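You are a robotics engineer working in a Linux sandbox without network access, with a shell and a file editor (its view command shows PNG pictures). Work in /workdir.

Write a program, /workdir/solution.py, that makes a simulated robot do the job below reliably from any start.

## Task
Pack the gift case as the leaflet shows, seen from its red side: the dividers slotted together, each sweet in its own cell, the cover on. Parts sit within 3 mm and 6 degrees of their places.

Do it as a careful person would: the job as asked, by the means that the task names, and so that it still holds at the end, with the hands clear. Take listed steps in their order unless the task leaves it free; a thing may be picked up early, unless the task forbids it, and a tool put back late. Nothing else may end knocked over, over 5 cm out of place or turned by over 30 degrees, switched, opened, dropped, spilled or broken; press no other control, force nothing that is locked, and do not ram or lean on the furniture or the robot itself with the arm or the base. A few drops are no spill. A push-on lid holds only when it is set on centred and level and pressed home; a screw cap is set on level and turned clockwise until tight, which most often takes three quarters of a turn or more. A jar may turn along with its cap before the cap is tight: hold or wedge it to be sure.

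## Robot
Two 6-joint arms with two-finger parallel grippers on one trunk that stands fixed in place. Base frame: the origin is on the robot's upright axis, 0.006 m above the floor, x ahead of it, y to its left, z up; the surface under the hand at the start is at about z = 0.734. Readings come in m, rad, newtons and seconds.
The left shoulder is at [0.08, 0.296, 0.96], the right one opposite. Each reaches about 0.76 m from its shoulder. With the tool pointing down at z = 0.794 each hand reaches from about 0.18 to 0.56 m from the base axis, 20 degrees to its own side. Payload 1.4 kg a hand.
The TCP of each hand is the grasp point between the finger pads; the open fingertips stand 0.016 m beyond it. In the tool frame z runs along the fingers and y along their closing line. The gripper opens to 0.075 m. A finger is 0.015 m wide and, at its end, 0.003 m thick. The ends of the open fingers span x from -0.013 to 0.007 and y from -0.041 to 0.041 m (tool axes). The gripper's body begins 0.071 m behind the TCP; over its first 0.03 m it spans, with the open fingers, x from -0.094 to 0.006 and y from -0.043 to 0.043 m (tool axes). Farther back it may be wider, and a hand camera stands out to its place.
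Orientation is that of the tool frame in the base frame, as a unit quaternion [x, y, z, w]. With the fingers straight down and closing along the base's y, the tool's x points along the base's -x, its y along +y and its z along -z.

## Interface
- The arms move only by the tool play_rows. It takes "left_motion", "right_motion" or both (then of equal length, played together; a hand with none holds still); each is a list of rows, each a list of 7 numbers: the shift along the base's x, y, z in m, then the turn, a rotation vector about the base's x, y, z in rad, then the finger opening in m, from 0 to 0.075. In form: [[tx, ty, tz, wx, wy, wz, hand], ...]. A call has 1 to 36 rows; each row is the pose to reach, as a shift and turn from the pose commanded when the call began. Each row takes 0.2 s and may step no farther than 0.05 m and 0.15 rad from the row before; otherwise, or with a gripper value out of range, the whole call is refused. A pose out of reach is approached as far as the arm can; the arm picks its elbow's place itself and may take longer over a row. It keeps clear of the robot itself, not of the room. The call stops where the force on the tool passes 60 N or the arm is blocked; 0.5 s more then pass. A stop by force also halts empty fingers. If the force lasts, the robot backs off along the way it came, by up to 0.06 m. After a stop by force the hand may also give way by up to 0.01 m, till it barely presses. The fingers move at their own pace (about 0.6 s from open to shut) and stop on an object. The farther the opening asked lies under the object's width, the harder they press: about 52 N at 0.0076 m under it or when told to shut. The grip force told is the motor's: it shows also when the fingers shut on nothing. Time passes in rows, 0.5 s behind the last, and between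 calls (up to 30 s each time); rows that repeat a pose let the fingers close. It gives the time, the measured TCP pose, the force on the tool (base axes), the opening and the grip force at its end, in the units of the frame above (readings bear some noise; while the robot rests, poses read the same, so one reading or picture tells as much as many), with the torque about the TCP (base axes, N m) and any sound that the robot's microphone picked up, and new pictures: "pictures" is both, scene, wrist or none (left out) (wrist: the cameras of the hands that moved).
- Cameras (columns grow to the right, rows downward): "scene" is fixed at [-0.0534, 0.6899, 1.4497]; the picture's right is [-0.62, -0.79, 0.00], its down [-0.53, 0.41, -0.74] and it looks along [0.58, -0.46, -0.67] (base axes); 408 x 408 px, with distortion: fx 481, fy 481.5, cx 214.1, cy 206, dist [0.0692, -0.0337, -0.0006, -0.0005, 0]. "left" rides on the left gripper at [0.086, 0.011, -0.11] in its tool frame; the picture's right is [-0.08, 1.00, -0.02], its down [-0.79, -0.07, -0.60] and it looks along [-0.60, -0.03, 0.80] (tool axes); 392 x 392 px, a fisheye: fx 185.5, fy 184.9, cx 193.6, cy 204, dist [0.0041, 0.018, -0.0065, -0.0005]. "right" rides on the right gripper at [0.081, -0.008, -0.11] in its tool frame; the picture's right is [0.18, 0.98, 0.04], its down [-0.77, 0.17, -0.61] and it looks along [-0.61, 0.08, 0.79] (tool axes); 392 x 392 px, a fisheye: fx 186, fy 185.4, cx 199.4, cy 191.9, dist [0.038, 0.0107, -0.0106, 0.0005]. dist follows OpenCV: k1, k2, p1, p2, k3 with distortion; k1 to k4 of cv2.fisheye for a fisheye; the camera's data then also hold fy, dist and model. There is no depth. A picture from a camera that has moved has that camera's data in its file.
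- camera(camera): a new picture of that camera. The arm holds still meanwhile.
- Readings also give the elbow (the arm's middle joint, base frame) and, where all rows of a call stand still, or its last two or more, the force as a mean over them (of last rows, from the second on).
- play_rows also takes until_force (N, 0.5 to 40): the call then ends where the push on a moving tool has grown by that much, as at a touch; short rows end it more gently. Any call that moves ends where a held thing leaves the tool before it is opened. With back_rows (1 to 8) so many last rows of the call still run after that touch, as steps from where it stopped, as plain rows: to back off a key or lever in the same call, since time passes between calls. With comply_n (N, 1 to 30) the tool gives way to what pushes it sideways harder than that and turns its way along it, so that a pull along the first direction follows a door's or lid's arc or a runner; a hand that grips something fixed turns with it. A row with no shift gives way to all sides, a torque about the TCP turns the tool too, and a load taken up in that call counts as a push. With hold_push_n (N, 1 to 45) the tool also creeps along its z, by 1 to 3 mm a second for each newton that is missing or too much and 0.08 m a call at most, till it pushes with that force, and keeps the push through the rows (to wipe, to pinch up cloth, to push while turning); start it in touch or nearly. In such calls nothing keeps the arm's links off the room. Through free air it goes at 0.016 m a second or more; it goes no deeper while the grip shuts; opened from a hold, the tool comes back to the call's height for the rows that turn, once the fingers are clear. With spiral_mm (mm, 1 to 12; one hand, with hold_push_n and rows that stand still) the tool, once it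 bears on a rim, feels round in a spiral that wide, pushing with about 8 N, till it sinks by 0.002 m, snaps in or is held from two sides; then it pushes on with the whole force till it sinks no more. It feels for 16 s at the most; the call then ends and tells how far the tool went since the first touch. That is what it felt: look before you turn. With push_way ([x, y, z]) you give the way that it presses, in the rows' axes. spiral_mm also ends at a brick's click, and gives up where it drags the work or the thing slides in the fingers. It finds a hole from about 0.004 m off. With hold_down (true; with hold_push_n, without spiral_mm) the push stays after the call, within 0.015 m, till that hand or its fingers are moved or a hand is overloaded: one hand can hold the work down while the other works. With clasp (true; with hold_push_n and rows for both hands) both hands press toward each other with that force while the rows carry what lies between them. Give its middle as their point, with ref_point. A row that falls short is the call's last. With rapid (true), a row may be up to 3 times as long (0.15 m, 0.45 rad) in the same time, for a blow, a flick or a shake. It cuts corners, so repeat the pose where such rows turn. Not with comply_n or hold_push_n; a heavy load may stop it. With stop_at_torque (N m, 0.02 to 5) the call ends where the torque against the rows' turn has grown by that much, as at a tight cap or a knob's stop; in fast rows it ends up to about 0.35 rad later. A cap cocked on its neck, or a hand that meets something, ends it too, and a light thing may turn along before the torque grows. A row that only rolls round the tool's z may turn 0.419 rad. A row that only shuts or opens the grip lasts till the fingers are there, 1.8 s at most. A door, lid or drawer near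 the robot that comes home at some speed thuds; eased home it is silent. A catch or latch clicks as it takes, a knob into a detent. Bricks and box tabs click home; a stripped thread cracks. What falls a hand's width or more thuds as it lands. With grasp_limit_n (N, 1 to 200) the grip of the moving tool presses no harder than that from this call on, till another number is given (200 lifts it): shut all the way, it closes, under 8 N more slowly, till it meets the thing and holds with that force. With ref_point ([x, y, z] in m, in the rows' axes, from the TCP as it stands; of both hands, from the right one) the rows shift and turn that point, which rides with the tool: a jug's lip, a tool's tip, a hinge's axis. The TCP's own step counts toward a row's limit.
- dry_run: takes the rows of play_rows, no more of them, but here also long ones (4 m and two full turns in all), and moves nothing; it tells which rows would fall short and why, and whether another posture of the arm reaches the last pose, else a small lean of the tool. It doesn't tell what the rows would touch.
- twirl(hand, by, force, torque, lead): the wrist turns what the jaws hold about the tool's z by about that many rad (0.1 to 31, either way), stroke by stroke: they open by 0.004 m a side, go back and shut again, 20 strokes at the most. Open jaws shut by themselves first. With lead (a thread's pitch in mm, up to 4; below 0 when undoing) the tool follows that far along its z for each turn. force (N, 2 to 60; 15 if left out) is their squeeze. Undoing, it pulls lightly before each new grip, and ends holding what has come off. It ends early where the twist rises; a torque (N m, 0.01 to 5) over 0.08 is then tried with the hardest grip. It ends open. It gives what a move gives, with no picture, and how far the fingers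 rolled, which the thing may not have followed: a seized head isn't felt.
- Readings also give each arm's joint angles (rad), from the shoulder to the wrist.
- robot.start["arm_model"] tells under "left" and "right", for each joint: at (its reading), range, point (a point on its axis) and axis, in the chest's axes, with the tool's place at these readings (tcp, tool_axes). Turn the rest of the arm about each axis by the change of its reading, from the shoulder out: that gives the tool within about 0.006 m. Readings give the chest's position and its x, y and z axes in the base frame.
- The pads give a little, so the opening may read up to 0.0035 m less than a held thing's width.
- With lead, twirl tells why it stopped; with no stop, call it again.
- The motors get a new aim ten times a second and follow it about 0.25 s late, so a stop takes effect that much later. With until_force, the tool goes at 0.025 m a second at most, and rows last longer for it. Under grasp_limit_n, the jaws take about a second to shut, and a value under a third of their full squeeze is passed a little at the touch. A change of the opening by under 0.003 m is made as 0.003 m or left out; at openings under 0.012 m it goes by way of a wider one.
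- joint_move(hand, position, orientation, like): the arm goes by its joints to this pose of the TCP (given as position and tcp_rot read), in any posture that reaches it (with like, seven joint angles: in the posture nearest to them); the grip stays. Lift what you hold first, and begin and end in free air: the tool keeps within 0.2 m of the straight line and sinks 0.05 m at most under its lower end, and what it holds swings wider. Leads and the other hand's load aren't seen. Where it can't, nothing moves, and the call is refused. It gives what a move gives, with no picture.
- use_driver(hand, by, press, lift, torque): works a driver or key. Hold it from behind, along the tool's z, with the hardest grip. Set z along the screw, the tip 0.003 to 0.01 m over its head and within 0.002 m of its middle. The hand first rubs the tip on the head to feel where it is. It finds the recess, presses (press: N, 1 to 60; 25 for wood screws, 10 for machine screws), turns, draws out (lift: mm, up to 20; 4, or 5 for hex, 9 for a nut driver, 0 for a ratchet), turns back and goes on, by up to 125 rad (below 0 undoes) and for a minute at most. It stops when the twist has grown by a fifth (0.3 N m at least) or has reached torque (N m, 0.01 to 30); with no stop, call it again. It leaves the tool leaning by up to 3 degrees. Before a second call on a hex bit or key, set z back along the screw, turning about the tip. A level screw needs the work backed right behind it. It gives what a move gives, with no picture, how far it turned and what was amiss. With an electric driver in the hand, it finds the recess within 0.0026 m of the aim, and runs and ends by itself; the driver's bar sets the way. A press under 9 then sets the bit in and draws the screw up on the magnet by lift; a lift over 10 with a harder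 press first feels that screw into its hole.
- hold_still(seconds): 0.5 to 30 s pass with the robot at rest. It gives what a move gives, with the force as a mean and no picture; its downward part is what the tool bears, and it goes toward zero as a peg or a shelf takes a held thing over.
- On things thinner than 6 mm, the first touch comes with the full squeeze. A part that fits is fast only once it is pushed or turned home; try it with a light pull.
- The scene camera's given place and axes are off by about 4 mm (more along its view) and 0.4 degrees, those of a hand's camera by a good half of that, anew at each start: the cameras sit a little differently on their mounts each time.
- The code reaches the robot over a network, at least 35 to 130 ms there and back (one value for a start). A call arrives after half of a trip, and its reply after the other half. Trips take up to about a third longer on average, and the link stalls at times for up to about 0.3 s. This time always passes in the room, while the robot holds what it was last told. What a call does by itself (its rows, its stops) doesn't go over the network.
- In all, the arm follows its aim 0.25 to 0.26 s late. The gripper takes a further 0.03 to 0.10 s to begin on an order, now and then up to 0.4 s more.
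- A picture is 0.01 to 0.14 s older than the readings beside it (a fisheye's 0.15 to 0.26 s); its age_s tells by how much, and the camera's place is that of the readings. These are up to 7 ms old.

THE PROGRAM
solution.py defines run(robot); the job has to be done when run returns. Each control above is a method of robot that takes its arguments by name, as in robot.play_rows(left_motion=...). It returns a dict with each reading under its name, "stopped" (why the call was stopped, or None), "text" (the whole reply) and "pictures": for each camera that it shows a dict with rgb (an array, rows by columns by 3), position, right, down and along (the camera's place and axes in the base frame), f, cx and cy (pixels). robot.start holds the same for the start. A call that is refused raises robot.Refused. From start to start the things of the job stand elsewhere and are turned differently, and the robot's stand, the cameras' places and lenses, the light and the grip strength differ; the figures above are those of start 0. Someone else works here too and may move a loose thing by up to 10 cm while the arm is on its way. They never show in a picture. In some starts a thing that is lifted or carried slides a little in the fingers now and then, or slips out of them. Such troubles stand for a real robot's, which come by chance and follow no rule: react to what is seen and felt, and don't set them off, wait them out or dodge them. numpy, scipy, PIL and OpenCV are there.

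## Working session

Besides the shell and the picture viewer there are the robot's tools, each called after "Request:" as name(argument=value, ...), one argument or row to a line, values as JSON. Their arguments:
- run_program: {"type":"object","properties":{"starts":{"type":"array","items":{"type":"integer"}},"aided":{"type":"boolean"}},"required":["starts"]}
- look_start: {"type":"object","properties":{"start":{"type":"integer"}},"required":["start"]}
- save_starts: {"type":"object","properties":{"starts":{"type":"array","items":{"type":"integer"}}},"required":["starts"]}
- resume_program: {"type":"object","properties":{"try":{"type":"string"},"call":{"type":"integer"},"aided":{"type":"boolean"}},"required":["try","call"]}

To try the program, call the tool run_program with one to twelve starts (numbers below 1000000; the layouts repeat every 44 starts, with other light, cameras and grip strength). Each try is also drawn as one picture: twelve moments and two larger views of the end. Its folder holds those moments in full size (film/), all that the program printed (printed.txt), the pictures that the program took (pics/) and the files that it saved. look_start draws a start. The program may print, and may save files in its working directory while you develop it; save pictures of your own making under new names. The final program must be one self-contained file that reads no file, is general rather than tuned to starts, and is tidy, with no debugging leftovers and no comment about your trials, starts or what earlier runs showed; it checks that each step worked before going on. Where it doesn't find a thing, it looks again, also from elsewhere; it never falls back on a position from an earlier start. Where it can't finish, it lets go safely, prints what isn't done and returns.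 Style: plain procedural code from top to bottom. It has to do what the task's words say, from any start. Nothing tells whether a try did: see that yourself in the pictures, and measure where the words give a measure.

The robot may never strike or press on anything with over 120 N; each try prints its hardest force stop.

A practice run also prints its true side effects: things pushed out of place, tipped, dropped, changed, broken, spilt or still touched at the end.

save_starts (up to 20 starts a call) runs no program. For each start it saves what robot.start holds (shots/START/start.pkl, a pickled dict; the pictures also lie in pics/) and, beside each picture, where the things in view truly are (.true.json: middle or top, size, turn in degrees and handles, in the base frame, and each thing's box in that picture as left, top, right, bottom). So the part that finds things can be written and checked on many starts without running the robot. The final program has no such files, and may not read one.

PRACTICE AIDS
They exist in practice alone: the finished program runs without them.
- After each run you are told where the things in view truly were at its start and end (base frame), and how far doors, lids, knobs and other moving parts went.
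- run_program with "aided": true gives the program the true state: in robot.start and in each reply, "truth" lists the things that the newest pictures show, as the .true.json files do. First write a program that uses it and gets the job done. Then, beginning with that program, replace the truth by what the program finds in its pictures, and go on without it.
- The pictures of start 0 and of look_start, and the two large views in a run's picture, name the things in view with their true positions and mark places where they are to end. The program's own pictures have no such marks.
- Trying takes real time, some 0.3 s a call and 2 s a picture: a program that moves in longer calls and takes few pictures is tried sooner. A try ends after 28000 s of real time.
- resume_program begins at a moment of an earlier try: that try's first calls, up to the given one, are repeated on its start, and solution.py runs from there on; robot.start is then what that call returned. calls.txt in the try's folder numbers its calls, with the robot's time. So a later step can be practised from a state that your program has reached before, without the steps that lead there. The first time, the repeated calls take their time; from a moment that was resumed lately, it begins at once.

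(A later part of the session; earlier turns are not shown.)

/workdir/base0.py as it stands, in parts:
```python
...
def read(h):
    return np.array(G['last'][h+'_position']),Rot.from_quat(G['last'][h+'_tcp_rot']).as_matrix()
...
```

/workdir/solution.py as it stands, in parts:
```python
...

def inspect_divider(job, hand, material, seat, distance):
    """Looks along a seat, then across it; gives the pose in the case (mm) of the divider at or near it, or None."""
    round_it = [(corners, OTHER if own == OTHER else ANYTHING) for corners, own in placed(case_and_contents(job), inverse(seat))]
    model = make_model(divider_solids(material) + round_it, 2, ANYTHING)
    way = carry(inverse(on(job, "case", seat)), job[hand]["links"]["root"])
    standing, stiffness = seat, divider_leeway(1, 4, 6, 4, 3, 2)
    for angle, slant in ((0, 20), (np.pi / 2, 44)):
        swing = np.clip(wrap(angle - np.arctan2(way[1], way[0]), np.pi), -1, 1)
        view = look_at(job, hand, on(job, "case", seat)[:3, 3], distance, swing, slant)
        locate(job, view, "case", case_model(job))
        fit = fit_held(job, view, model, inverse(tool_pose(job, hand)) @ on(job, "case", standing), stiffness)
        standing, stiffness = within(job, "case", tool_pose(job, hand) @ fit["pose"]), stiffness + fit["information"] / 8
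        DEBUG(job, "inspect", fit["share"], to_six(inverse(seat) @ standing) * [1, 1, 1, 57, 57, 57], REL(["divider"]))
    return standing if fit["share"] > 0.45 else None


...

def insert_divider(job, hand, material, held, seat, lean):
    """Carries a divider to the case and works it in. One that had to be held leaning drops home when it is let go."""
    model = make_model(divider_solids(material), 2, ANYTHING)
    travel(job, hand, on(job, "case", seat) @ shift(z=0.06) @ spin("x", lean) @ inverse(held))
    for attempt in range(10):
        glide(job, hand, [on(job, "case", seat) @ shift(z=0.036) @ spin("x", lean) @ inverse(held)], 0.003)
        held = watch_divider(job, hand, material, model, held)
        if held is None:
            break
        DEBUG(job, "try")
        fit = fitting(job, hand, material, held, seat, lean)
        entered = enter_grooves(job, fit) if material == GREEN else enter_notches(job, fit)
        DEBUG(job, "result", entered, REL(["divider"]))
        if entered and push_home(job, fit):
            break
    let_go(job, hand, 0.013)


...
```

```bash
cd /workdir && python3 - <<'E'
import re
s=open('runs/022_start0/solution.py').read()
i=s.index('def inspect_divider'); j=s.index('def insert_divider')
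print(s[i:j])
E
cat ed.py; cat src/50_motion.py
```

```text
def inspect_divider(job, hand, material, seat, distance):
    """Looks along a seat, then across it; gives the pose in the case (mm) of the divider at or near it, or None."""
    round_it = [(corners, OTHER if own == OTHER else ANYTHING) for corners, own in placed(case_and_contents(job), inverse(seat))]
    model = make_model(divider_solids(material) + round_it, 2, ANYTHING)
    way = carry(inverse(on(job, "case", seat)), job[hand]["links"]["root"])
    standing, stiffness = seat, divider_leeway(1, 4, 6, 4, 3, 2)
    for angle, slant in ((0, 20), (np.pi / 2, 44)):
        swing = np.clip(wrap(angle - np.arctan2(way[1], way[0]), np.pi), -1, 1)
        view = look_at(job, hand, on(job, "case", seat)[:3, 3], distance, swing, slant)
        locate(job, view, "case", case_model(job))
        fit = fit_held(job, view, model, inverse(tool_pose(job, hand)) @ on(job, "case", standing), stiffness)
        standing, stiffness = within(job, "case", tool_pose(job, hand) @ fit["pose"]), stiffness + fit["information"] / 8
        DEBUG(job, "inspect", fit["share"], to_six(inverse(seat) @ standing) * [1, 1, 1, 57, 57, 57], REL(["divider"]))
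    return standing if fit["share"] > 0.45 else None


def is_home(seat, standing):
    ends = box((-80, 80), [0], [DIVIDER_HEIGHT / 2])
    return abs(carry(inverse(seat) @ standing, ends) - ends).max() < 3



import glob
def sub(key,a,b,n=1):
    p=glob.glob(f'/workdir/src/{key}*')[0] if key[0].isdigit() else key; s=open(p).read()
    assert s.count(a)==n,(key,s.count(a),a); open(p,'w').write(s.replace(a,b))
def fn(key,name,new):
    "replace a whole top-level function"
    import re
    p=glob.glob(f'/workdir/src/{key}*')[0]; s=open(p).read()
    m=re.search(r'^def '+name+r'\(.*?(?=\n\n\n|\n*\Z)',s,re.S|re.M); assert m,name
    s=s[:m.start()]+new.strip('\n')+s[m.end():]; open(p,'w').write(re.sub(r'\n{4,}','\n\n\n',s))
# ---------------------------------------------------------------- moving and looking

# How far a joint's aim may lead it without moving it (rad), and the torque that it gives for more lead (N m / rad).
FRICTION = np.array([0.003, 0.008, 0.008, 0.008, 0.004, 0.004])
JOINT_STIFFNESS = np.array([80, 80, 80, 10, 10, 10])
FINGER_STEP = 3 * MM


class Trouble(Exception):
    """A step could not be done."""


def rows_of(arm, poses):
    aim = arm["aim"]
    turns = turn_vector(poses[:, :3, :3] @ aim[:3, :3].T)
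    return np.c_[poses[:, :3, 3] - aim[:3, 3], turns, np.full(len(poses), arm["opening"])].tolist()


def mean_squeeze(job, hand):
    """The grip's force, as a mean of readings."""
    readings = []
    for _ in range(5):
        note_readings(job, job["robot"].hold_still(seconds=0.5))
        readings.append(job[hand]["squeeze"])
    DEBUG(job, "squeeze", job[hand]["width"] / mm(job), readings)
    return np.mean(readings)


def play(job, hand, path, opening=None, **options):
    """Moves a hand through these joint readings, one row each. Tells whether it got to the end."""
    arm, links = job[hand], job[hand]["links"]
    low = np.maximum(links["low"], [-9, -9, links["crank"] + 0.1, -9, -9, -9])
    run_up = np.linspace(aimed_joints(job, hand), path[0], int(abs(path[0] - aimed_joints(job, hand)).max() / 0.02) + 2)[1:-1]
    poses = tool_at(links, np.clip(np.r_[run_up, path, path[-1:]], low + 0.003, links["high"] - 0.003))
    arm["opening"] = arm["opening"] if opening is None else min(opening, 0.075)
    for part in np.array_split(poses, (len(poses) + 35) // 36):
        reply = job["robot"].play_rows(**{hand + "_motion": rows_of(arm, part)}, **options)
        note_readings(job, reply)
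        DEBUG(job, hand, reply, part[-1])
        arm["aim"] = part[-1]
        arm["holding"] = arm["holding"] and (arm["squeeze"] > 0.45 or mean_squeeze(job, hand) > 0.22) and arm["width"] > 1 * MM
        if reply["stopped"] or "out of reach" in reply["text"]:
            arm["aim"], arm["synced"] = read_pose(reply, hand), False
            rest = path[abs(path - arm["joints"]).max(1).argmin() + 1:]
            false_alarm = arm["holding"] and "left the tool" in reply["text"]
            return false_alarm and (len(rest) == 0 or play(job, hand, rest, **options))
    return True


def aimed_joints(job, hand):
    return joints_for(job[hand]["links"], job[hand]["aim"])[0]


def aimed_pose(job, hand):
    return tool_pose(job, hand, aimed_joints(job, hand))


def between(A, B, step):
    """Poses along the straight way from A to B, at most a step apart."""
    way, spun = B[:3, 3] - A[:3, 3], turn_vector(B[:3, :3] @ A[:3, :3].T)
    count = int(max(np.linalg.norm(way), 0.3 * np.linalg.norm(spun)) / step) + 1
    share = np.arange(1, count + 1)[:, None] / count
    return pose(turn(share * spun) @ A[:3, :3], A[:3, 3] + share * way)


def glide(job, hand, targets, step=0.012, **options):
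    """Moves the tool along straight lines through the target poses."""
    corners = [aimed_pose(job, hand), *targets]
    poses = np.concatenate([between(A, B, step) for A, B in zip(corners, corners[1:])])
    return play(job, hand, joints_at(job, hand, poses)[0], **options)


def ease(job, hand, target):
    """Goes on slowly to a pose, leading the joints by as much as they trail now."""
    lead = aimed_joints(job, hand) - job[hand]["joints"]
    return play(job, hand, joints_at(job, hand, between(tool_pose(job, hand), target, 0.004))[0] + lead)


def rise(job, hand, height, step=0.006):
    return glide(job, hand, [shift(z=height) @ tool_pose(job, hand)], step)


def grip(job, hand, opening, rows=4, **options):
    """Opens or shuts the fingers with the arm at rest."""
    play(job, hand, np.tile(aimed_joints(job, hand), (rows, 1)), opening, **options)


def seize(job, hand, force, thinnest, thickest):
    """Shuts the fingers, and tells whether they came to rest on something of the expected thickness."""
    grip(job, hand, 0, 8, grasp_limit_n=force)
    job[hand]["holding"] = thinnest < job[hand]["width"] < thickest
    return job[hand]["holding"]


def pinch(job, hand, width, wide):
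    """Grips a frail thing with the last of the fingers' smallest step, where they are slowest, and tighter if need be."""
    for opening in width - np.arange(7) * 0.35 * MM:
        grip(job, hand, opening + FINGER_STEP, 1, grasp_limit_n=200)
        grip(job, hand, opening, 1, grasp_limit_n=1)
        if mean_squeeze(job, hand) > 0.7:
            job[hand]["holding"] = True
            return True
        grip(job, hand, wide, 1)
    return False


def let_go(job, hand, opening):
    """Takes the strain out of the joints, opens the fingers and draws them up."""
    arm = job[hand]
    eased = np.clip(aimed_joints(job, hand), arm["joints"] - FRICTION, arm["joints"] + FRICTION)
    play(job, hand, np.linspace(aimed_joints(job, hand), eased, 3))
    grip(job, hand, opening)
    arm["holding"], arm["load"] = False, []
    rise(job, hand, 0.05)


def travel(job, hand, target, **options):
    """Swings the arm by its joints, through free air, without sinking on the way."""
    arm = job[hand]
    if not arm["synced"]:
        here = tool_at(arm["links"], arm["joints"])
        try:
            note_readings(job, job["robot"].joint_move(
                hand=hand, position=here[:3, 3].tolist(), orientation=Rotation.from_matrix(here[:3, :3]).as_quat().tolist(),
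                like=np.insert(arm["joints"], 2, 0).tolist()))
            arm["aim"], arm["synced"] = here, True
        except job["robot"].Refused:
            pass
    first, last = aimed_joints(job, hand), joints_at(job, hand, target)[0]
    sketch = tool_at(arm["links"], np.linspace(first, last, 11))
    count = int(15 * np.linalg.norm(to_six(inverse(sketch[:-1]) @ sketch[1:]) / np.repeat([0.042, 0.13], 3), axis=1).max()) + 2
    share = np.arange(1, count + 1) / count
    share = share ** 2 * (3 - 2 * share)
    path = first + share[:, None] * (last - first)
    poses = tool_at(arm["links"], path)
    poses[:, 2, 3] = np.maximum(poses[:, 2, 3], np.interp(share, [0, 1], sketch[[0, -1], 2, 3]))
    raised, room = joints_for(arm["links"], poses)
    return play(job, hand, np.where(room[:, None] > 0, raised, path), **options)


def steer(job, hand, target, limits, tries=5):
    """Works the soft joints toward a pose until the tool is within so much of it, sideways, upward and in its turn."""
    for attempt in range(tries + 1):
        tool = tool_pose(job, hand)
        off = target[:3, 3] - tool[:3, 3]
        errors = np.hypot(*off[:2]), abs(off[2]), np.linalg.norm(to_six(inverse(tool) @ target)[3:])
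        if np.all(np.less(errors, limits)):
            return True
        wanted = joints_at(job, hand, target)[0]
        lead = np.clip(aimed_joints(job, hand) - wanted + 0.8 * (wanted - job[hand]["joints"]), -0.035, 0.035)
        if attempt == tries or not play(job, hand, (wanted + lead)[None]):
            return False


def look(job, hand):
    """A new picture from a hand's camera."""
    arm = job[hand]
    view = prepare(job["robot"].camera(camera=hand)["pictures"][hand], arm["mount"], arm["width"])
    view.update(hand=hand, joints=arm["joints"])
    DEBUG(job, view)
    return view


def park(job, hand):
    side = 1 if hand == "left" else -1
    spot = shift(0.25, 0.45 * side, 1.0) @ pointing(0.5 * side)
    if np.linalg.norm((tool_pose(job, hand) - spot)[:3, 3]) > 0.03:
        travel(job, hand, spot)


def make_way(job, hand):
    job["working"] = hand
    park(job, "left" if hand == "right" else "right")


def viewpoint(job, hand, point, distance, swing, least_slant):
    """The tool pose within reach from which the camera looks most steeply at a point, clear of the fingers."""
    way = point - job[hand]["links"]["root"]
    slant, turned = (a.ravel() for a in np.meshgrid(np.arange(least_slant, 57, 4) * DEG, swing * np.array([1, 0.5, 0])))
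    yaw = np.arctan2(way[1], way[0]) + turned
    eye = point + distance * np.c_[-np.sin(slant) * np.cos(yaw), -np.sin(slant) * np.sin(yaw), np.cos(slant)]
    tools = shift(*eye.T) @ pointing(yaw, slant - 12 * DEG) @ shift(*-job[hand]["mount"][:3, 3])
    room = joints_at(job, hand, tools)[1]
    if room.max() < 0.004 and distance < 0.5:
        return viewpoint(job, hand, point, distance + 0.04, swing, least_slant)
    return tools[np.argmin(slant - np.abs(turned) - 1000 * np.minimum(room, 0.004))]


def past_load(job, view):
    """The view without the pixels that the thing in the hand takes up."""
    arm, hidden = job[view["hand"]], np.zeros(view["free"].shape, np.uint8)
    for corners in arm["load"]:
        paint(hidden, view, carry(inverse(arm["mount"]), corners))
    return dict(view, free=view["free"] * (1 - cv2.dilate(hidden, np.ones((5, 5), np.uint8))))


def fit_held(job, view, model, held, stiffness):
    """Fits a thing that is in or near the fingers; its poses are in tool axes."""
    mount, size = job[view["hand"]]["mount"], mm(job) / MM
    expected = inverse(mount) @ held
    expected[:3, 3] /= size
    loose = np.linalg.inv(np.linalg.inv(stiffness) + depth_doubt(model, expected))
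    fit = fit_pose(view, model, expected, loose)
    DEBUG(job, view, fit, expected, "held")
    seen = expected @ from_six(np.linalg.solve(stiffness, loose @ to_six(inverse(expected) @ fit["pose"])))
    return dict(fit, pose=mount @ pose(seen[:3, :3], seen[:3, 3] * size))
```

```bash
cd /workdir && cat src/80_sweets.py; cat dbg.py
```

```text
# ---------------------------------------------------------------- sweets

# The opening (mm) at which the fingers just hold each kind; the softer it is, the more it gives.
SWEET_GRIPS = {BEEHIVE: 34.0, RUM: 34.0, JAM: 34.9, MARZIPAN: 34.4, PUNCH: 33.3}
SAME_CELL = 0.014


def cell_point(job, cell):
    row, column = cell
    return on(job, "case", shift((row - 1) * CELL, (1 - column) * CELL, CASE_FLOOR))[:3, 3]


def sweet_model(job, sweet, T):
    """The model of a sweet at a pose in the base frame, with the things near it that may hide part of it."""
    near = case_and_dividers(job)
    for other in job["sweets"]:
        if other is not sweet and not other["lost"]:
            near += placed(sweet_solids(other["kind"]), within(job, "case", shift(*other["point"])))
    near = [(corners, CLUTTER) for corners, _ in placed(near, inverse(within(job, "case", T)))
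            if (corners.min(0) < 50).all() and (corners.max(0) > [-50, -50, 13]).all()]
    return make_model(sweet_solids(sweet["kind"]) + near, 3, CLUTTER)


def sweet_hold(job, pitch):
    """The tool's pose from the foot of a sweet: low enough to hold it, high enough not to drag a divider up."""
    return shift(z=12.5 * mm(job) + 2 * MM) @ pointing(0, pitch) @ shift(z=2 * MM - FINGERTIP)


def clearance(job, sweet, tools, opening):
    """How far the fingers keep from the cells' walls and from the other sweets."""
    outline = [[x, side * (opening / 2 / MM + thick), 16 - up] for up, thick in ((0, 3), (8, 4), (16, 5), (24, 6.5), (32, 8), (48, 15))
               for x in (6, -up / 2, -6 - 0.9 * up) for side in (1, -1)]
    points = np.array(outline) * MM @ np.swapaxes(tools[..., :3, :3], -1, -2) + tools[..., None, :3, 3]
    X = carry(inverse(thing_pose(job, "case")), points) / mm(job)
    square = abs(X[..., :2]).max(-1)
    aside = np.where(square < 1.5 * CELL, (CELL - DIVIDER_THICKNESS) / 2 - abs(wrap(X[..., :2], CELL)).max(-1), square - CASE_OUTER)
    gaps = [np.maximum(aside, X[..., 2] - CASE_TOP - 1)]
    for other in job["sweets"]:
        if other is not sweet:
            X = (points - other["point"]) / mm(job)
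            gaps.append(np.maximum(np.hypot(X[..., 0], X[..., 1]) - SWEET_RADIUS, X[..., 2] - SWEET_HEIGHT))
    return np.min(gaps, (0, -1)) * mm(job)


def sweet_opening(job, point):
    return 35 * mm(job) + (2 if in_case(job, point) else 4) * FINGER_STEP


def plan_sweet(job, sweet, source, goal, hands=HANDS):
    """The best way to carry a sweet upright between two points: its cost, the hand, its pitch and its yaw at both ends."""
    pitch, yaw = np.meshgrid(np.arange(0, 49, 4) * DEG, np.arange(-120, 121, 7.5) * DEG + place_of(job, "case")[3], indexing="ij")
    plans = []
    for hand in hands:
        costs = []
        for point in (source, goal):
            tools = shift(*point) @ spin("z", yaw) @ sweet_hold(job, pitch)
            joints, room = joints_at(job, hand, tools)
            room = np.minimum(room, joints_at(job, hand, shift(z=0.05) @ tools)[1])
            tight = np.maximum(4 - clearance(job, sweet, tools, sweet_opening(job, point)) / MM, 0)
            twist = abs(joints[..., 4] - np.pi / 2) + 0.3 * abs(joints[..., 5])
            costs.append(0.15 * tight ** 2 + twist + 150 * np.maximum(0.03 - room, 0) + 2000 * (room < 0.006))
        if np.linalg.norm(goal - source) <= SAME_CELL:
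            costs = [np.mean(costs, 0)] * 2
        total = costs[0].min(1) + costs[1].min(1) + ((pitch[:, 0] / DEG - 12) / 15) ** 2 + 2 * (hand != job["working"])
        best = total.argmin()
        plans.append((total[best], hand, pitch[best, 0], *(yaw[best, cost[best].argmin()] for cost in costs)))
    return min(plans)


def next_move(job, sweet, cell, hands=HANDS):
    """Where to carry a sweet next, and how: to its cell, or to an empty one from where the other hand can take it on."""
    source, goal = sweet["point"], cell_point(job, cell)
    plan = plan_sweet(job, sweet, source, goal, hands)
    moves = [(plan[0], goal, plan)]
    if plan[0] > 25:
        for between_cell in np.ndindex(3, 3):
            stop = cell_point(job, between_cell)
            if min(np.linalg.norm(other["point"] - stop) for other in job["sweets"]) > 0.03:
                plan = plan_sweet(job, sweet, source, stop, hands)
                cost = plan[0] + plan_sweet(job, sweet, stop, goal)[0] + 10 * (job["order"][between_cell] == sweet["kind"])
                moves.append((cost, stop, plan))
    return min(moves, key=lambda move: move[0])


def stands_there(job, view, sweet):
    """Makes a sweet the item, and tells whether its model fits near its recorded place."""
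    floor, doubt = (CASE_FLOOR, 0) if in_case(job, sweet["point"]) else (TRAY_FLOOR, 1 * MM)
    suppose(job, "item", [*sweet["point"][:2], floor * mm(job), 0], [4 * MM, 4 * MM, doubt, 0])
    sweet["lost"] = not locate(job, view, "item", sweet_model(job, sweet, thing_pose(job, "item")), 0.55)
    if not sweet["lost"]:
        sweet["point"], sweet["not at"] = thing_pose(job, "item")[:3, 3], []
    return not sweet["lost"]


def spot_sweet(job, hand, sweet):
    """Looks down on a sweet. Tells whether it stands about where it should; if not, it is searched for."""
    expected = sweet["point"].copy()
    for distance, swing in ((0.18, 0), (0.2, 0.7), (0.28, -0.7)):
        view = look_at(job, best_eye(job, hand, expected), expected + [0, 0, 0.015], distance, swing)
        if in_case(job, expected):
            locate(job, view, "case", case_model(job))
            if stands_there(job, view, sweet):
                return True
        sweet["lost"] = True
        note_sweets(job, [view], centre=expected, reach=0.16)
        if np.linalg.norm(sweet["point"] - expected) > 0.025:
            return False
        if stands_there(job, view, sweet):
            return True
    sweet["not at"] = sweet["not at"][-1:] + [expected]
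    note_sweets(job, look_round(job))
    return False


def take_sweet(job, hand, sweet, yaw, pitch):
    """Grips the item softly; gives its pose in tool axes, or None."""
    def grasp(height):
        return shift(z=height) @ thing_pose(job, "item") @ spin("z", yaw) @ sweet_hold(job, pitch)

    def look_again():
        view = look(job, hand)
        if in_case(job, sweet["point"]):
            locate(job, view, "case", case_model(job))
        return locate(job, view, "item", sweet_model(job, sweet, thing_pose(job, "item")), 0.5)

    opening = sweet_opening(job, sweet["point"])
    make_way(job, hand)
    travel(job, hand, grasp(0.055), opening=opening, grasp_limit_n=200)
    glide(job, hand, [grasp(0.03)])
    if look_again():
        steer(job, hand, grasp(0.017), (1.2 * MM, 2.5 * MM, 1 * DEG), 3)
        ease(job, hand, grasp(0.001))
        look_again()
        if (tool_pose(job, hand) - grasp(0))[2, 3] < 6 * MM:
            steer(job, hand, grasp(0), (1.2 * MM, 0.8 * MM, 1 * DEG), 3)
            DEBUG(job, "grasp", SIX(inverse(grasp(0)) @ tool_pose(job, hand))[:2], (tool_pose(job, hand) - grasp(0))[2, 3] / MM)
            if pinch(job, hand, SWEET_GRIPS[sweet["kind"]] * mm(job), opening):
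                held = inverse(tool_pose(job, hand)) @ thing_pose(job, "item") @ spin("z", yaw)
                return shift(y=-held[1, 3]) @ held
    let_go(job, hand, opening)
    return None


def watch_sweet(job, hand, sweet, held):
    """Looks at the sweet in the hand and at the case under it; gives its pose in tool axes."""
    view, model = look(job, hand), sweet_model(job, sweet, tool_pose(job, hand) @ held)
    fit = fit_held(job, view, model, held, leeway(np.array([1, 0.4, 1.5]) * MM, np.array([0.2, 0.2, 0.01]) * DEG))
    held = fit["pose"] if fit["share"] > 0.5 else held
    job[hand]["load"] = [carry(held, lathe([(SWEET_RADIUS, 0), (SWEET_RADIUS, SWEET_HEIGHT)], 8) * mm(job))]
    locate(job, past_load(job, view), "case", case_model(job), 0.3)
    return held


def put_sweet(job, hand, sweet, held, goal, yaw):
    """Brings the gripped sweet to just over a point on the floor of the case, unless it slips out on the way."""
    def over(height):
        return shift(z=height) @ thing_pose(job, "case") @ spot @ inverse(held)

    def slipped():
        sweet["point"][:2] = (tool_pose(job, hand) @ held)[:2, 3]
        return not job[hand]["holding"]

    spot = inverse(thing_pose(job, "case")) @ shift(*goal) @ spin("z", yaw)
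    if np.linalg.norm(goal - sweet["point"]) > SAME_CELL:
        rise(job, hand, 0.055, 0.004)
        if slipped():
            return
        travel(job, hand, over(0.05))
        if slipped():
            return
        glide(job, hand, [over(0.036)], 0.004)
        held = watch_sweet(job, hand, sweet, held)
        steer(job, hand, over(0.025), (1.5 * MM, 3 * MM, 1 * DEG))
        if slipped():
            return
        ease(job, hand, over(0.006))
    else:
        steer(job, hand, over(0.004), (1 * MM, 1.5 * MM, 1.5 * DEG), 4)
    held = watch_sweet(job, hand, sweet, held)
    for height in (0.0025, 0.004):
        if slipped() or steer(job, hand, over(height), (0.6 * MM, 1.5 * MM, 1.5 * DEG), 4):
            break
    DEBUG(job, "now", SIX(inverse(over(0) @ held) @ tool_pose(job, hand) @ held))


def pack_sweet(job, cell, tolerance):
    """Brings a sweet of the right kind to a cell, and shifts it there until it is seen to stand in the middle."""
    kind = job["order"][cell]
    choice = [sweet for sweet in job["sweets"] if sweet["cell"] == cell]
    choice = choice or [sweet for sweet in job["sweets"] if sweet["kind"] == kind and sweet["cell"] is None]
    sweet = min(choice, key=lambda sweet: next_move(job, sweet, cell)[0] + 500 * sweet["lost"])
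    sweet["cell"] = cell
    for attempt in range(12):
        hand = next_move(job, sweet, cell)[2][1]
        if not spot_sweet(job, hand, sweet):
            continue
        off = np.linalg.norm((sweet["point"] - cell_point(job, cell))[:2])
        DEBUG(job, "result", cell, kind, (carry(inverse(thing_pose(job, "case")), sweet["point"]) / mm(job)).round(1), off / MM, NEAR(sweet["point"]))
        if off < tolerance:
            return
        tolerance = min(tolerance + 0.15 * MM * (off < SAME_CELL), 2.6 * MM)
        cost, goal, (_, _, pitch, yaw, goal_yaw) = next_move(job, sweet, cell, [hand])
        DEBUG(job, "plan", hand, cost, np.degrees([pitch, yaw, goal_yaw]), goal - cell_point(job, cell))
        held = take_sweet(job, hand, sweet, yaw, pitch) if cost < 1000 else None
        if held is not None:
            put_sweet(job, hand, sweet, held, goal, goal_yaw)
            let_go(job, hand, 35 * mm(job) + 5 * MM)
    raise Trouble("a sweet could not be found, reached or set in its cell")


import pickle, copy, sys, time
np.set_printoptions(precision=2, suppress=True, linewidth=220)
DLOG = []; DMOV = []; DTXT = []; DSTATE = {"call": 0, "truth": {}, "t0": time.process_time()}
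def SIX(T): return (to_six(T) * [1000, 1000, 1000, 57.3, 57.3, 57.3]).round(2)
def SAY(*a): DTXT.append(f'[{DSTATE["call"]}] ' + " ".join(f"{x:.4g}" if isinstance(x, float) else str(x) for x in a))
def DEBUG(job, *a):
    who = sys._getframe(1).f_code.co_name
    if who == "play":
        h, r, aim = a; f = sys._getframe(2); names = []
        while f and len(names) < 2: names.append(f.f_code.co_name); f = f.f_back
        DMOV.append((h, job[h]["joints"], joints_for(job[h]["links"], aim)[0], r[h + "_ft_force"], r[h + "_ft_torque"]))
        SAY("  mv", h[0], "<".join(names), (tool_pose(job, h)[:3, 3] * 1000).round(1), "lag", ((read_pose(r, h) - aim)[:3, 3] * 1000).round(1), ((job[h]["joints"] - joints_for(job[h]["links"], aim)[0]) * 1000).round().astype(int), "F", r[h + "_ft_force"], "w", r[h + "_grip_width"], r[h + "_gripper_force"], r["stopped"] or "", *[l for l in r["text"].split("\n") if not l.startswith(("left", "right", "chest", "clock", "truth"))])
    elif who == "look":
        v = a[0]
        DLOG.append(dict(call=DSTATE["call"], who=sys._getframe(2).f_code.co_name, view={k: x for k, x in v.items() if k not in ("image", "looks", "free", "rgb")}, job=copy.deepcopy({k: x for k, x in job.items() if k not in ("robot", "views")}), truth=DSTATE.get("last"), fits=[]))
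    elif len(a) == 4 and isinstance(a[1], dict) and "share" in a[1]:
        v, f, T0, thing = a
        SAY("  fit", thing, round(float(f["share"]), 2), len(f.get("near", [])), SIX(inverse(T0) @ f["pose"]))
        if "edges" in f and DLOG: DLOG[-1]["fits"].append((thing, project(v, carry(f["pose"], f["edges"]["points"])).astype(np.float32), f["near"] > 0.2, f["pose"], T0))
    else: SAY(*a)
class Spy:
    def __init__(s, r): s.r = r; s.start = r.start; s.Refused = r.Refused; s.note(r.start)
    def note(s, r):
        if r.get("truth"):
            DSTATE["last"] = r["truth"]
            for n in {t["name"] for t in r["truth"]}: DSTATE["truth"][n] = [t for t in r["truth"] if t["name"] == n]
    def __getattr__(s, n):
        def f(**k):
            DSTATE["call"] += 1; r = getattr(s.r, n)(**k); s.note(r); return r
        return f
_run = run
def run(robot):
    try: _run(Spy(robot))
    finally:
        SAY("cpu", time.process_time() - DSTATE["t0"])
        open("dbg.txt", "w").write("\n".join(DTXT) + "\n"); pickle.dump(DLOG, open("log.pkl", "wb")); pickle.dump(DMOV, open("mov.pkl", "wb"))
```

```bash
cd /workdir && for s in 20 7 25 9 36 0 34 2; do echo "== $s"; grep -E "inspect|STEP last" runs/022_start$s/dbg.txt | cut -c1-80; done | head -130
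```

```text
== 20
[65] inspect 0.8895 [ 0.05 -0.97  1.63 -0.71 -0.16 -0.19] [('green', [29, 0, 15]
[67] inspect 0.6857 [-0.37 -2.48 -1.93 -4.3   0.56 -0.2 ] [('green', [29, 0, 15]
[98] inspect 0.9353 [-0.03  0.01 -1.84 -0.52 -0.11  0.16] [('green', [29, -1, 15
[100] inspect 0.6667 [-0.46 -0.6  -1.28 -2.96 -0.19  0.19] [('green', [29, -1, 1
[129] inspect 0.844 [-0.83 -1.01  0.08  0.35 -0.9  -0.42] [('gold ', [1, 28, 15]
[131] inspect 0.7164 [-0.77 -0.66  0.56  1.99 -0.58 -0.72] [('gold ', [1, 28, 15
[159] inspect 0.7126 [-0.61 -0.55  1.54  0.07 -1.39 -0.55] [('gold ', [0, 28, 15
[161] inspect 0.7455 [-1.17 -0.05 -0.42  1.94 -0.2  -0.65] [('gold ', [0, 28, 15
[474] STEP last check of the packing
[477] inspect 0.2247 [-0.29  0.46  0.79 -0.14 -1.1  -0.69] [('gold ', [0, 29, 15
[479] inspect 0.5743 [ 0.29  0.61 -0.38  2.38 -1.33 -1.53] [('gold ', [0, 29, 15
[481] inspect 0.3095 [-0.87 -0.63  2.42  0.17 -0.97 -1.56] [('gold ', [0, 29, 15
[483] inspect 0.5821 [-1.31 -0.23 -0.31  2.11 -0.52 -1.76] [('gold ', [0, 29, 15
[508] inspect 0.4217 [-0.55 -0.6   1.48  0.19 -1.18 -0.64] [('gold ', [1, 28, 15
[510] inspect 0.5423 [-1.51  0.18 -0.8   2.94 -0.17 -0.76] [('gold ', [1, 28, 15
== 7
[66] inspect 0.9195 [-0.11  0.22  1.14 -1.35 -1.23  0.13] [('green', [28, 0, 15]
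[68] inspect 0.7097 [ 0.34 -0.67 -0.73 -2.98  0.44 -0.23] [('green', [28, 0, 15]
[105] inspect 0.9355 [ 0.16 -0.87 -3.24 -0.62  0.92 -0.04] [('green', [28, 0, 15
[107] inspect 0.7419 [ 0.76 -1.78 -1.34 -4.    0.24 -0.03] [('green', [28, 0, 15
[141] inspect 0.5894 [ 0.05  0.63  1.63 -1.75 -0.18  0.12] [('gold ', [0, 29, 15
[143] inspect 0.6337 [-0.23  0.87 -0.61 -1.1  -0.22  0.15] [('gold ', [0, 29, 15
[175] inspect 0.5283 [ 0.    0.28  1.07 -0.12 -0.34 -0.04] [('gold ', [0, 28, 15
[177] inspect 0.6667 [ 0.56 -0.1  -0.33 -1.47 -0.45  0.04] [('gold ', [0, 28, 15
[490] STEP last check of the packing
[492] inspect 0.4688 [ 0.04  0.17  1.45 -0.06 -0.5  -0.76] [('gold ', [1, 28, 15
[494] inspect 0.6561 [ 0.67 -1.14 -1.27 -3.65 -0.19 -0.53] [('gold ', [1, 28, 15
[496] inspect 0.3367 [ 0.02  0.23  1.37  0.23 -0.44  0.02] [('gold ', [1, 28, 15
[498] inspect 0.6731 [ 0.63 -0.4  -0.44 -1.7  -0.11  0.16] [('gold ', [1, 28, 15
== 25
[64] inspect 0.9309 [ 0.14  0.68 -1.71  0.48  0.03  0.17] [('green', [28, 0, 15]
[66] inspect 0.7153 [-0.37  0.09 -0.74 -2.03 -0.    0.16] [('green', [28, 0, 15]
[143] inspect 0.8229 [ 0.37 -0.77 -1.67  0.3   0.66  0.04] [('green', [28, 0, 15
[145] inspect 0.7117 [ 0.29 -1.62 -1.17 -2.21 -0.    0.06] [('green', [28, 0, 15
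[171] inspect 0.6804 [-0.47  0.55  1.8  -0.33 -0.82  0.14] [('green', [29, 1, 15
[173] inspect 0.6131 [-0.75  0.42 -0.75 -0.99 -0.09  0.26] [('green', [29, 1, 15
[200] inspect 0.6837 [-0.55  0.44  1.8   0.11 -1.02 -0.01] [('green', [29, 1, 15
[202] inspect 0.6473 [-0.24  0.2  -0.45 -0.86 -0.34  0.11] [('green', [29, 1, 15
[673] STEP last check of the packing
[677] inspect 0.4947 [-0.67 -0.33  1.84  0.22 -0.74 -0.78] [('green', [29, -1, 1
[679] inspect 0.6242 [-0.01 -1.26 -1.   -2.91  0.1  -0.71] [('green', [29, -1, 1
[681] inspect 0.5217 [-0.67 -0.22  1.54  0.49 -0.46 -0.49] [('green', [29, -1, 1
[683] inspect 0.6276 [-0.31 -0.73 -0.86 -1.19 -0.16 -0.32] [('green', [29, -1, 1
== 9
[62] inspect 0.8812 [ 0.03 -0.26  0.3  -1.4  -0.42  0.05] [('green', [28, 0, 15]
[64] inspect 0.7025 [-0.82 -1.64 -1.25 -4.92  0.05 -0.1 ] [('green', [28, 0, 15]
[93] inspect 0.6023 [-0.19 -0.9  -1.92 -0.93 -0.64 -0.09] [('green', [28, 0, 15]
[95] inspect 0.7168 [-0.23 -2.15 -1.66 -4.92 -0.06  0.05] [('green', [28, 0, 15]
[125] inspect 0.7746 [-0.08  1.21 -0.12 -0.11 -0.29  0.11] [('gold ', [1, 29, 15
[127] inspect 0.6715 [ 0.39  2.06 -0.98  1.97 -0.2   0.2 ] [('gold ', [1, 29, 15
[156] inspect 0.8538 [-0.23  0.45  6.39 -0.09 -0.27 -0.14] [('gold ', [0, 29, 15
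[158] inspect 0.6752 [-0.28  1.44 -1.14  1.77 -0.24 -0.08] [('gold ', [0, 29, 15
[553] STEP last check of the packing
[555] inspect 0.64 [ 0.16  0.13  1.47  0.85 -0.35 -0.81] [('gold ', [0, 29, 15],
[557] inspect 0.7045 [ 0.49  1.07 -0.22  3.64 -0.45 -0.85] [('gold ', [0, 29, 15
[559] inspect 0.5882 [-0.52 -0.24  3.96  0.07  1.2  -0.55] [('gold ', [0, 29, 15
[561] inspect 0.6977 [-0.39  0.76 -1.24  2.59 -0.21 -0.7 ] [('gold ', [0, 29, 15
== 36
[63] inspect 0.8207 [-0.19  1.4   1.31 -2.62  0.17 -0.18] [('green', [28, 0, 16]
[65] inspect 0.847 [-0.05 -0.31 -0.82 -2.22 -0.21  0.07] [('green', [28, 0, 16],
[94] inspect 0.9215 [ 0.25  0.46 -4.09 -0.03  1.04  0.09] [('green', [28, 0, 16]
[96] inspect 0.8327 [ 0.49  0.55 -0.91 -1.77 -0.36  0.3 ] [('green', [28, 0, 16]
[124] inspect 0.4885 [ 0.04 -0.34  2.25 -0.67 -0.09  0.23] [('gold ', [0, 29, 16
[126] inspect 0.7619 [ 0.1  -0.42 -0.86 -1.13 -0.28  0.3 ] [('gold ', [0, 29, 16
[159] inspect 0.4 [-0.   -0.31  0.92  0.41 -0.34 -1.18] [('gold ', [0, 29, 16], 
[161] inspect 0.7724 [-1.48  0.06 -0.32  1.77 -0.08 -1.17] [('gold ', [0, 29, 16
[485] STEP last check of the packing
[487] inspect 0.3036 [ 0.01 -2.55  1.33  0.92 -0.93 -0.4 ] [('gold ', [0, 28, 16
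[489] inspect 0.557 [ 0.49 -4.08 -3.07 -3.23 -0.01 -0.12] [('gold ', [0, 28, 16]
[518] inspect 0.4674 [ 0.01  2.12  1.74 -0.65 -0.5   0.46] [('gold ', [-1, 29, 1
[520] inspect 0.6454 [-0.89  1.62  1.75 -2.25 -0.47  0.49] [('gold ', [-1, 29, 1
[523] inspect 0.4643 [ 0.02  3.54 -0.75 -1.27 -1.26  0.04] [('gold ', [-1, 29, 1
[525] inspect 0.5366 [-1.8   2.86 -3.43 -2.52  0.08 -0.12] [('gold ', [-1, 29, 1
[559] inspect 0.4059 [ 0.06 -2.8   1.16  1.   -0.92  0.08] [('gold ', [0, 29, 16
[561] inspect 0.6271 [ 0.33 -3.35 -2.18 -0.62  0.04  0.15] [('gold ', [0, 29, 16
[592] inspect 0.6024 [ 0.02 -4.4   1.51 -2.52 -0.71 -0.01] [('gold ', [0, 28, 16
[594] inspect 0.6239 [-0.16 -4.39 -2.83 -1.83  0.02  0.  ] [('gold ', [0, 28, 16
[622] inspect 0.4816 [ 0.03 -3.34  0.89 -1.46 -0.68 -0.07] [('gold ', [0, 29, 16
[624] inspect 0.6632 [-0.05 -3.33 -2.02 -1.18  0.06 -0.08] [('gold ', [0, 29, 16
[678] inspect 0.2653 [ 0.02  1.92  0.92  0.2  -0.24  0.12] [('gold ', [0, 28, 16
[680] inspect 0.6639 [-0.04  1.34  1.08 -2.41  0.21  0.34] [('gold ', [0, 28, 16
== 0
[61] inspect 0.94 [ 0.02 -1.08 -1.66  0.73 -1.12 -0.31] [('green', [29, 0, 15], 
[63] inspect 0.7758 [ 0.53 -1.9  -1.55 -1.91  0.42 -0.35] [('green', [29, 0, 15]
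[94] inspect 0.9429 [ 0.5  -0.65 -1.03 -1.69  2.35  0.  ] [('green', [29, 1, 15]
[96] inspect 0.7097 [ 0.55 -0.91 -0.98 -2.41  0.06 -0.04] [('green', [29, 1, 15]
[122] inspect 0.7113 [0.07 0.87 0.98 2.08 0.21 0.02] [('green', [28, 0, 15], 0),
[124] inspect 0.7263 [-0.39 -0.09  1.19 -1.08 -0.09  0.08] [('green', [28, 0, 15
[155] inspect 0.4592 [-0.01 -0.64  1.81  0.24 -0.55 -0.45] [('green', [28, -1, 1
[157] inspect 0.8083 [-0.87 -0.76 -0.54  0.61 -0.48 -0.79] [('green', [28, -1, 1
== 34
[66] inspect 0.8458 [-0.02 -0.92 -3.07 -0.37 -1.09 -0.19] [('green', [28, 0, 15]
[68] inspect 0.7571 [-0.47 -0.97 -0.78 -2.11  0.   -0.27] [('green', [28, 0, 15]
[96] inspect 0.8409 [ 0.06  1.18 -1.26  0.68 -0.24 -0.04] [('green', [29, 0, 15]
[98] inspect 0.7402 [ 0.27  0.37 -1.01 -2.01 -0.07  0.07] [('green', [29, 0, 15]
[126] inspect 0.7518 [ 0.01  0.92  0.13 -0.04 -0.42  0.03] [('green', [29, 1, 15
[128] inspect 0.7132 [ 0.92  1.11 -0.62  0.95 -0.19 -0.03] [('green', [29, 1, 15
[155] inspect 0.7975 [-0.38  0.32  1.03 -0.1  -1.26 -0.26] [('green', [28, 0, 15
[157] inspect 0.7887 [-0.19  0.73 -0.62  1.07 -0.39 -0.33] [('green', [28, 0, 15
[523] STEP last check of the packing
[525] inspect 0.5327 [-0.01 -0.23  0.54  0.12 -0.67 -0.39] [('green', [28, 0, 15
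[527] inspect 0.7172 [ 0.17  0.13 -0.2   1.61 -0.23 -0.39] [('green', [28, 0, 15
[529] inspect 0.5765 [-0.47 -0.42  1.17  0.15 -0.83  0.12] [('green', [28, 0, 15
[531] inspect 0.6929 [-0.66 -0.37 -1.1   0.62 -0.25 -0.01] [('green', [28, 0, 15
== 2
[76] inspect 0.8381 [ 0.19 -0.33  0.15 -1.91 -0.17 -0.17] [('green', [28, 0, 15]
[78] inspect 0.7438 [-0.42 -0.78 -0.47 -1.59 -0.15 -0.18] [('green', [28, 0, 15]
[108] inspect 0.8378 [ 0.04  0.38 -3.17  0.08  0.06  0.06] [('green', [29, 0, 15
[110] inspect 0.7419 [-1.04  0.14 -0.82 -1.98 -0.38  0.15] [('green', [29, 0, 15
[140] inspect 0.4762 [-0.03 -0.98  2.07  0.31  0.26 -0.07] [('green', [28, -1, 1
[142] inspect 0.7841 [-1.18 -0.85 -0.63  1.09 -0.31 -0.24] [('green', [28, -1, 1
[172] inspect 0.5647 [-0.05  0.29  2.57 -0.14  0.45 -0.05] [('green', [28, 0, 15
[174] inspect 0.8308 [-0.82  0.57 -0.53  0.87 -0.21 -0.16] [('green', [28, 0, 15
[685] STEP last check of the packing
[688] inspect 0.3085 [ 0.01 -0.27  1.27  0.05 -0.23 -1.39] [('green', [29, -1, 1
[690] inspect 0.7143 [-0.76  0.08 -0.6   1.1  -0.34 -1.78] [('green', [29, -1, 1
[692] inspect 0.3095 [ 0.01  0.9   1.12 -0.33  0.21 -0.3 ] [('green', [29, -1, 1
[694] inspect 0.6863 [-1.53  1.43 -2.01  1.25  1.34 -0.49] [('green', [29, -1, 1
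[720] inspect 0.2581 [-0.04  1.23  1.06 -0.62 -0.53  1.27] [('green', [28, 0, 15
[722] inspect 0.5865 [-0.73  1.67 -1.97  1.27  0.58  1.1 ] [('green', [28, 0, 15
[747] inspect 0.25 [-0.05  1.6   1.28 -0.57 -0.43  1.8 ] [('green', [28, 0, 15],
[749] inspect 0.6623 [-0.51  1.98 -2.1   0.89  0.49  1.57] [('green', [28, 0, 15
[776] inspect 0.1979 [ 0.    0.55  0.87 -0.19 -0.29  0.05] [('green', [28, 1, 15
[778] inspect 0.6822 [-1.03  0.83 -0.28  1.05 -0.18 -0.05] [('green', [28, 1, 15
```

```bash
cd /workdir && grep -n "STEP cover" runs/022_start7/dbg.txt; awk '/STEP cover/{f=1} f' runs/022_start7/dbg.txt | cut -c1-220; ls runs/022_start7 runs/022_start7/film
```

```text
761:[516] STEP cover
[516] STEP cover
[517]   mv l travel<park [ 255.2  451.1 1000.5] lag [4.2 1.5 0.4] [  5  11 -14  -3  -1  -2] F [0.2, 0.4, 0.2] w 0.0418 0 
[518]   mv r travel<look_at [ 688.3 -245.9  878.1] lag [ 1.  -2.3  3.2] [ -4   9 -31  21   0   3] F [-1.7, -0.3, 0.3] w 0.0749 0 
[519] cover 0.8791 0.7531 -0.2183
[519]   fit item 0.83 405 [ 0.73  0.9  -0.59 -0.42  0.34  0.54]
[520]   mv r travel<look_at [ 696.3 -223.   875.4] lag [ 1.2 -2.   0.7] [ -5  13 -29  16  -8  -4] F [0.8, -0.7, 0.1] w 0.0749 0 
[521]   fit item 0.87 404 [-0.54 -0.35  0.55  0.04  0.12  0.06]
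[521] result [ 168.06 -315.08  -20.36    8.39] []
[521] plan right 10.54 [ -6.53  -1.15  49.32 -10.82 123.64   5.75]
[522]   mv r travel<take_cover [ 744.2 -214.3  844.2] lag [0.8 1.9 3.1] [  2   3 -16   9   0   4] F [-6.9, 0.5, 0.0] w 0.0448 0.1 
[523]   mv r glide<take_cover [ 743.8 -217.   808.3] lag [0.1 1.5 2.2] [  3 -10  14 -10   4   4] F [-0.2, 0.2, 0.4] w 0.0448 0 
[524]   fit item 0.5 335 [ 0.39  1.11  1.33 -0.03 -0.32  0.07]
[525]   mv r glide<take_cover [ 743.6 -217.4  786. ] lag [0.5 0.6 2.2] [ 1 -3 -1  1  3  4] F [1.1, -0.2, 0.6] w 0.0448 0.1 
[526]   fit item 0.45 269 [-1.39  2.91  0.67  0.34 -0.1   0.37]
[527]   mv r steer<take_cover [ 742.1 -217.8  783.2] lag [0.1 1.2 1.6] [ 2 -4  2  1  4  3] F [0.7, 0.4, -0.9] w 0.0448 0 
[528]   mv r grip<seize [ 742.3 -217.7  782.7] lag [0.3 1.2 1.1] [ 2 -4  7 -7  3  3] F [-0.2, 0.8, 1.1] w 0.0274 26.6 
[529]   mv r glide<take_cover [ 733.1 -218.7  818.2] lag [ -9.6  -1.3 -24.9] [ 0 25 10 24  3 -2] F [5.0, 0.6, -2.7] w 0.0274 26.4 
[530]   mv r travel<lay_cover [569.1  91.7 823.8] lag [ -8.6  -4.8 -19.7] [ 1 17 13 25 -9 -1] F [0.7, 0.2, -1.6] w 0.0274 26.7 
[531]   fit held 0.39 249 [-2.49  0.1   0.48  0.27 -0.46 -0.21]
[531]   fit case 0.5 497 [ 1.48 -0.56  0.01  0.5   0.06  0.19]
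[531] try
[531] cpu 31.86
runs/022_start7:
calls.txt
dbg.txt
film
film.png
log.pkl
mov.pkl
pics
printed.txt
solution.py

runs/022_start7/film:
00_0s.png
01_40s.png
02_67s.png
03_116s.png
04_165s.png
05_206s.png
06_300s.png
07_377s.png
08_517s.png
09_706s.png
10_786s.png
11_910s.png
```

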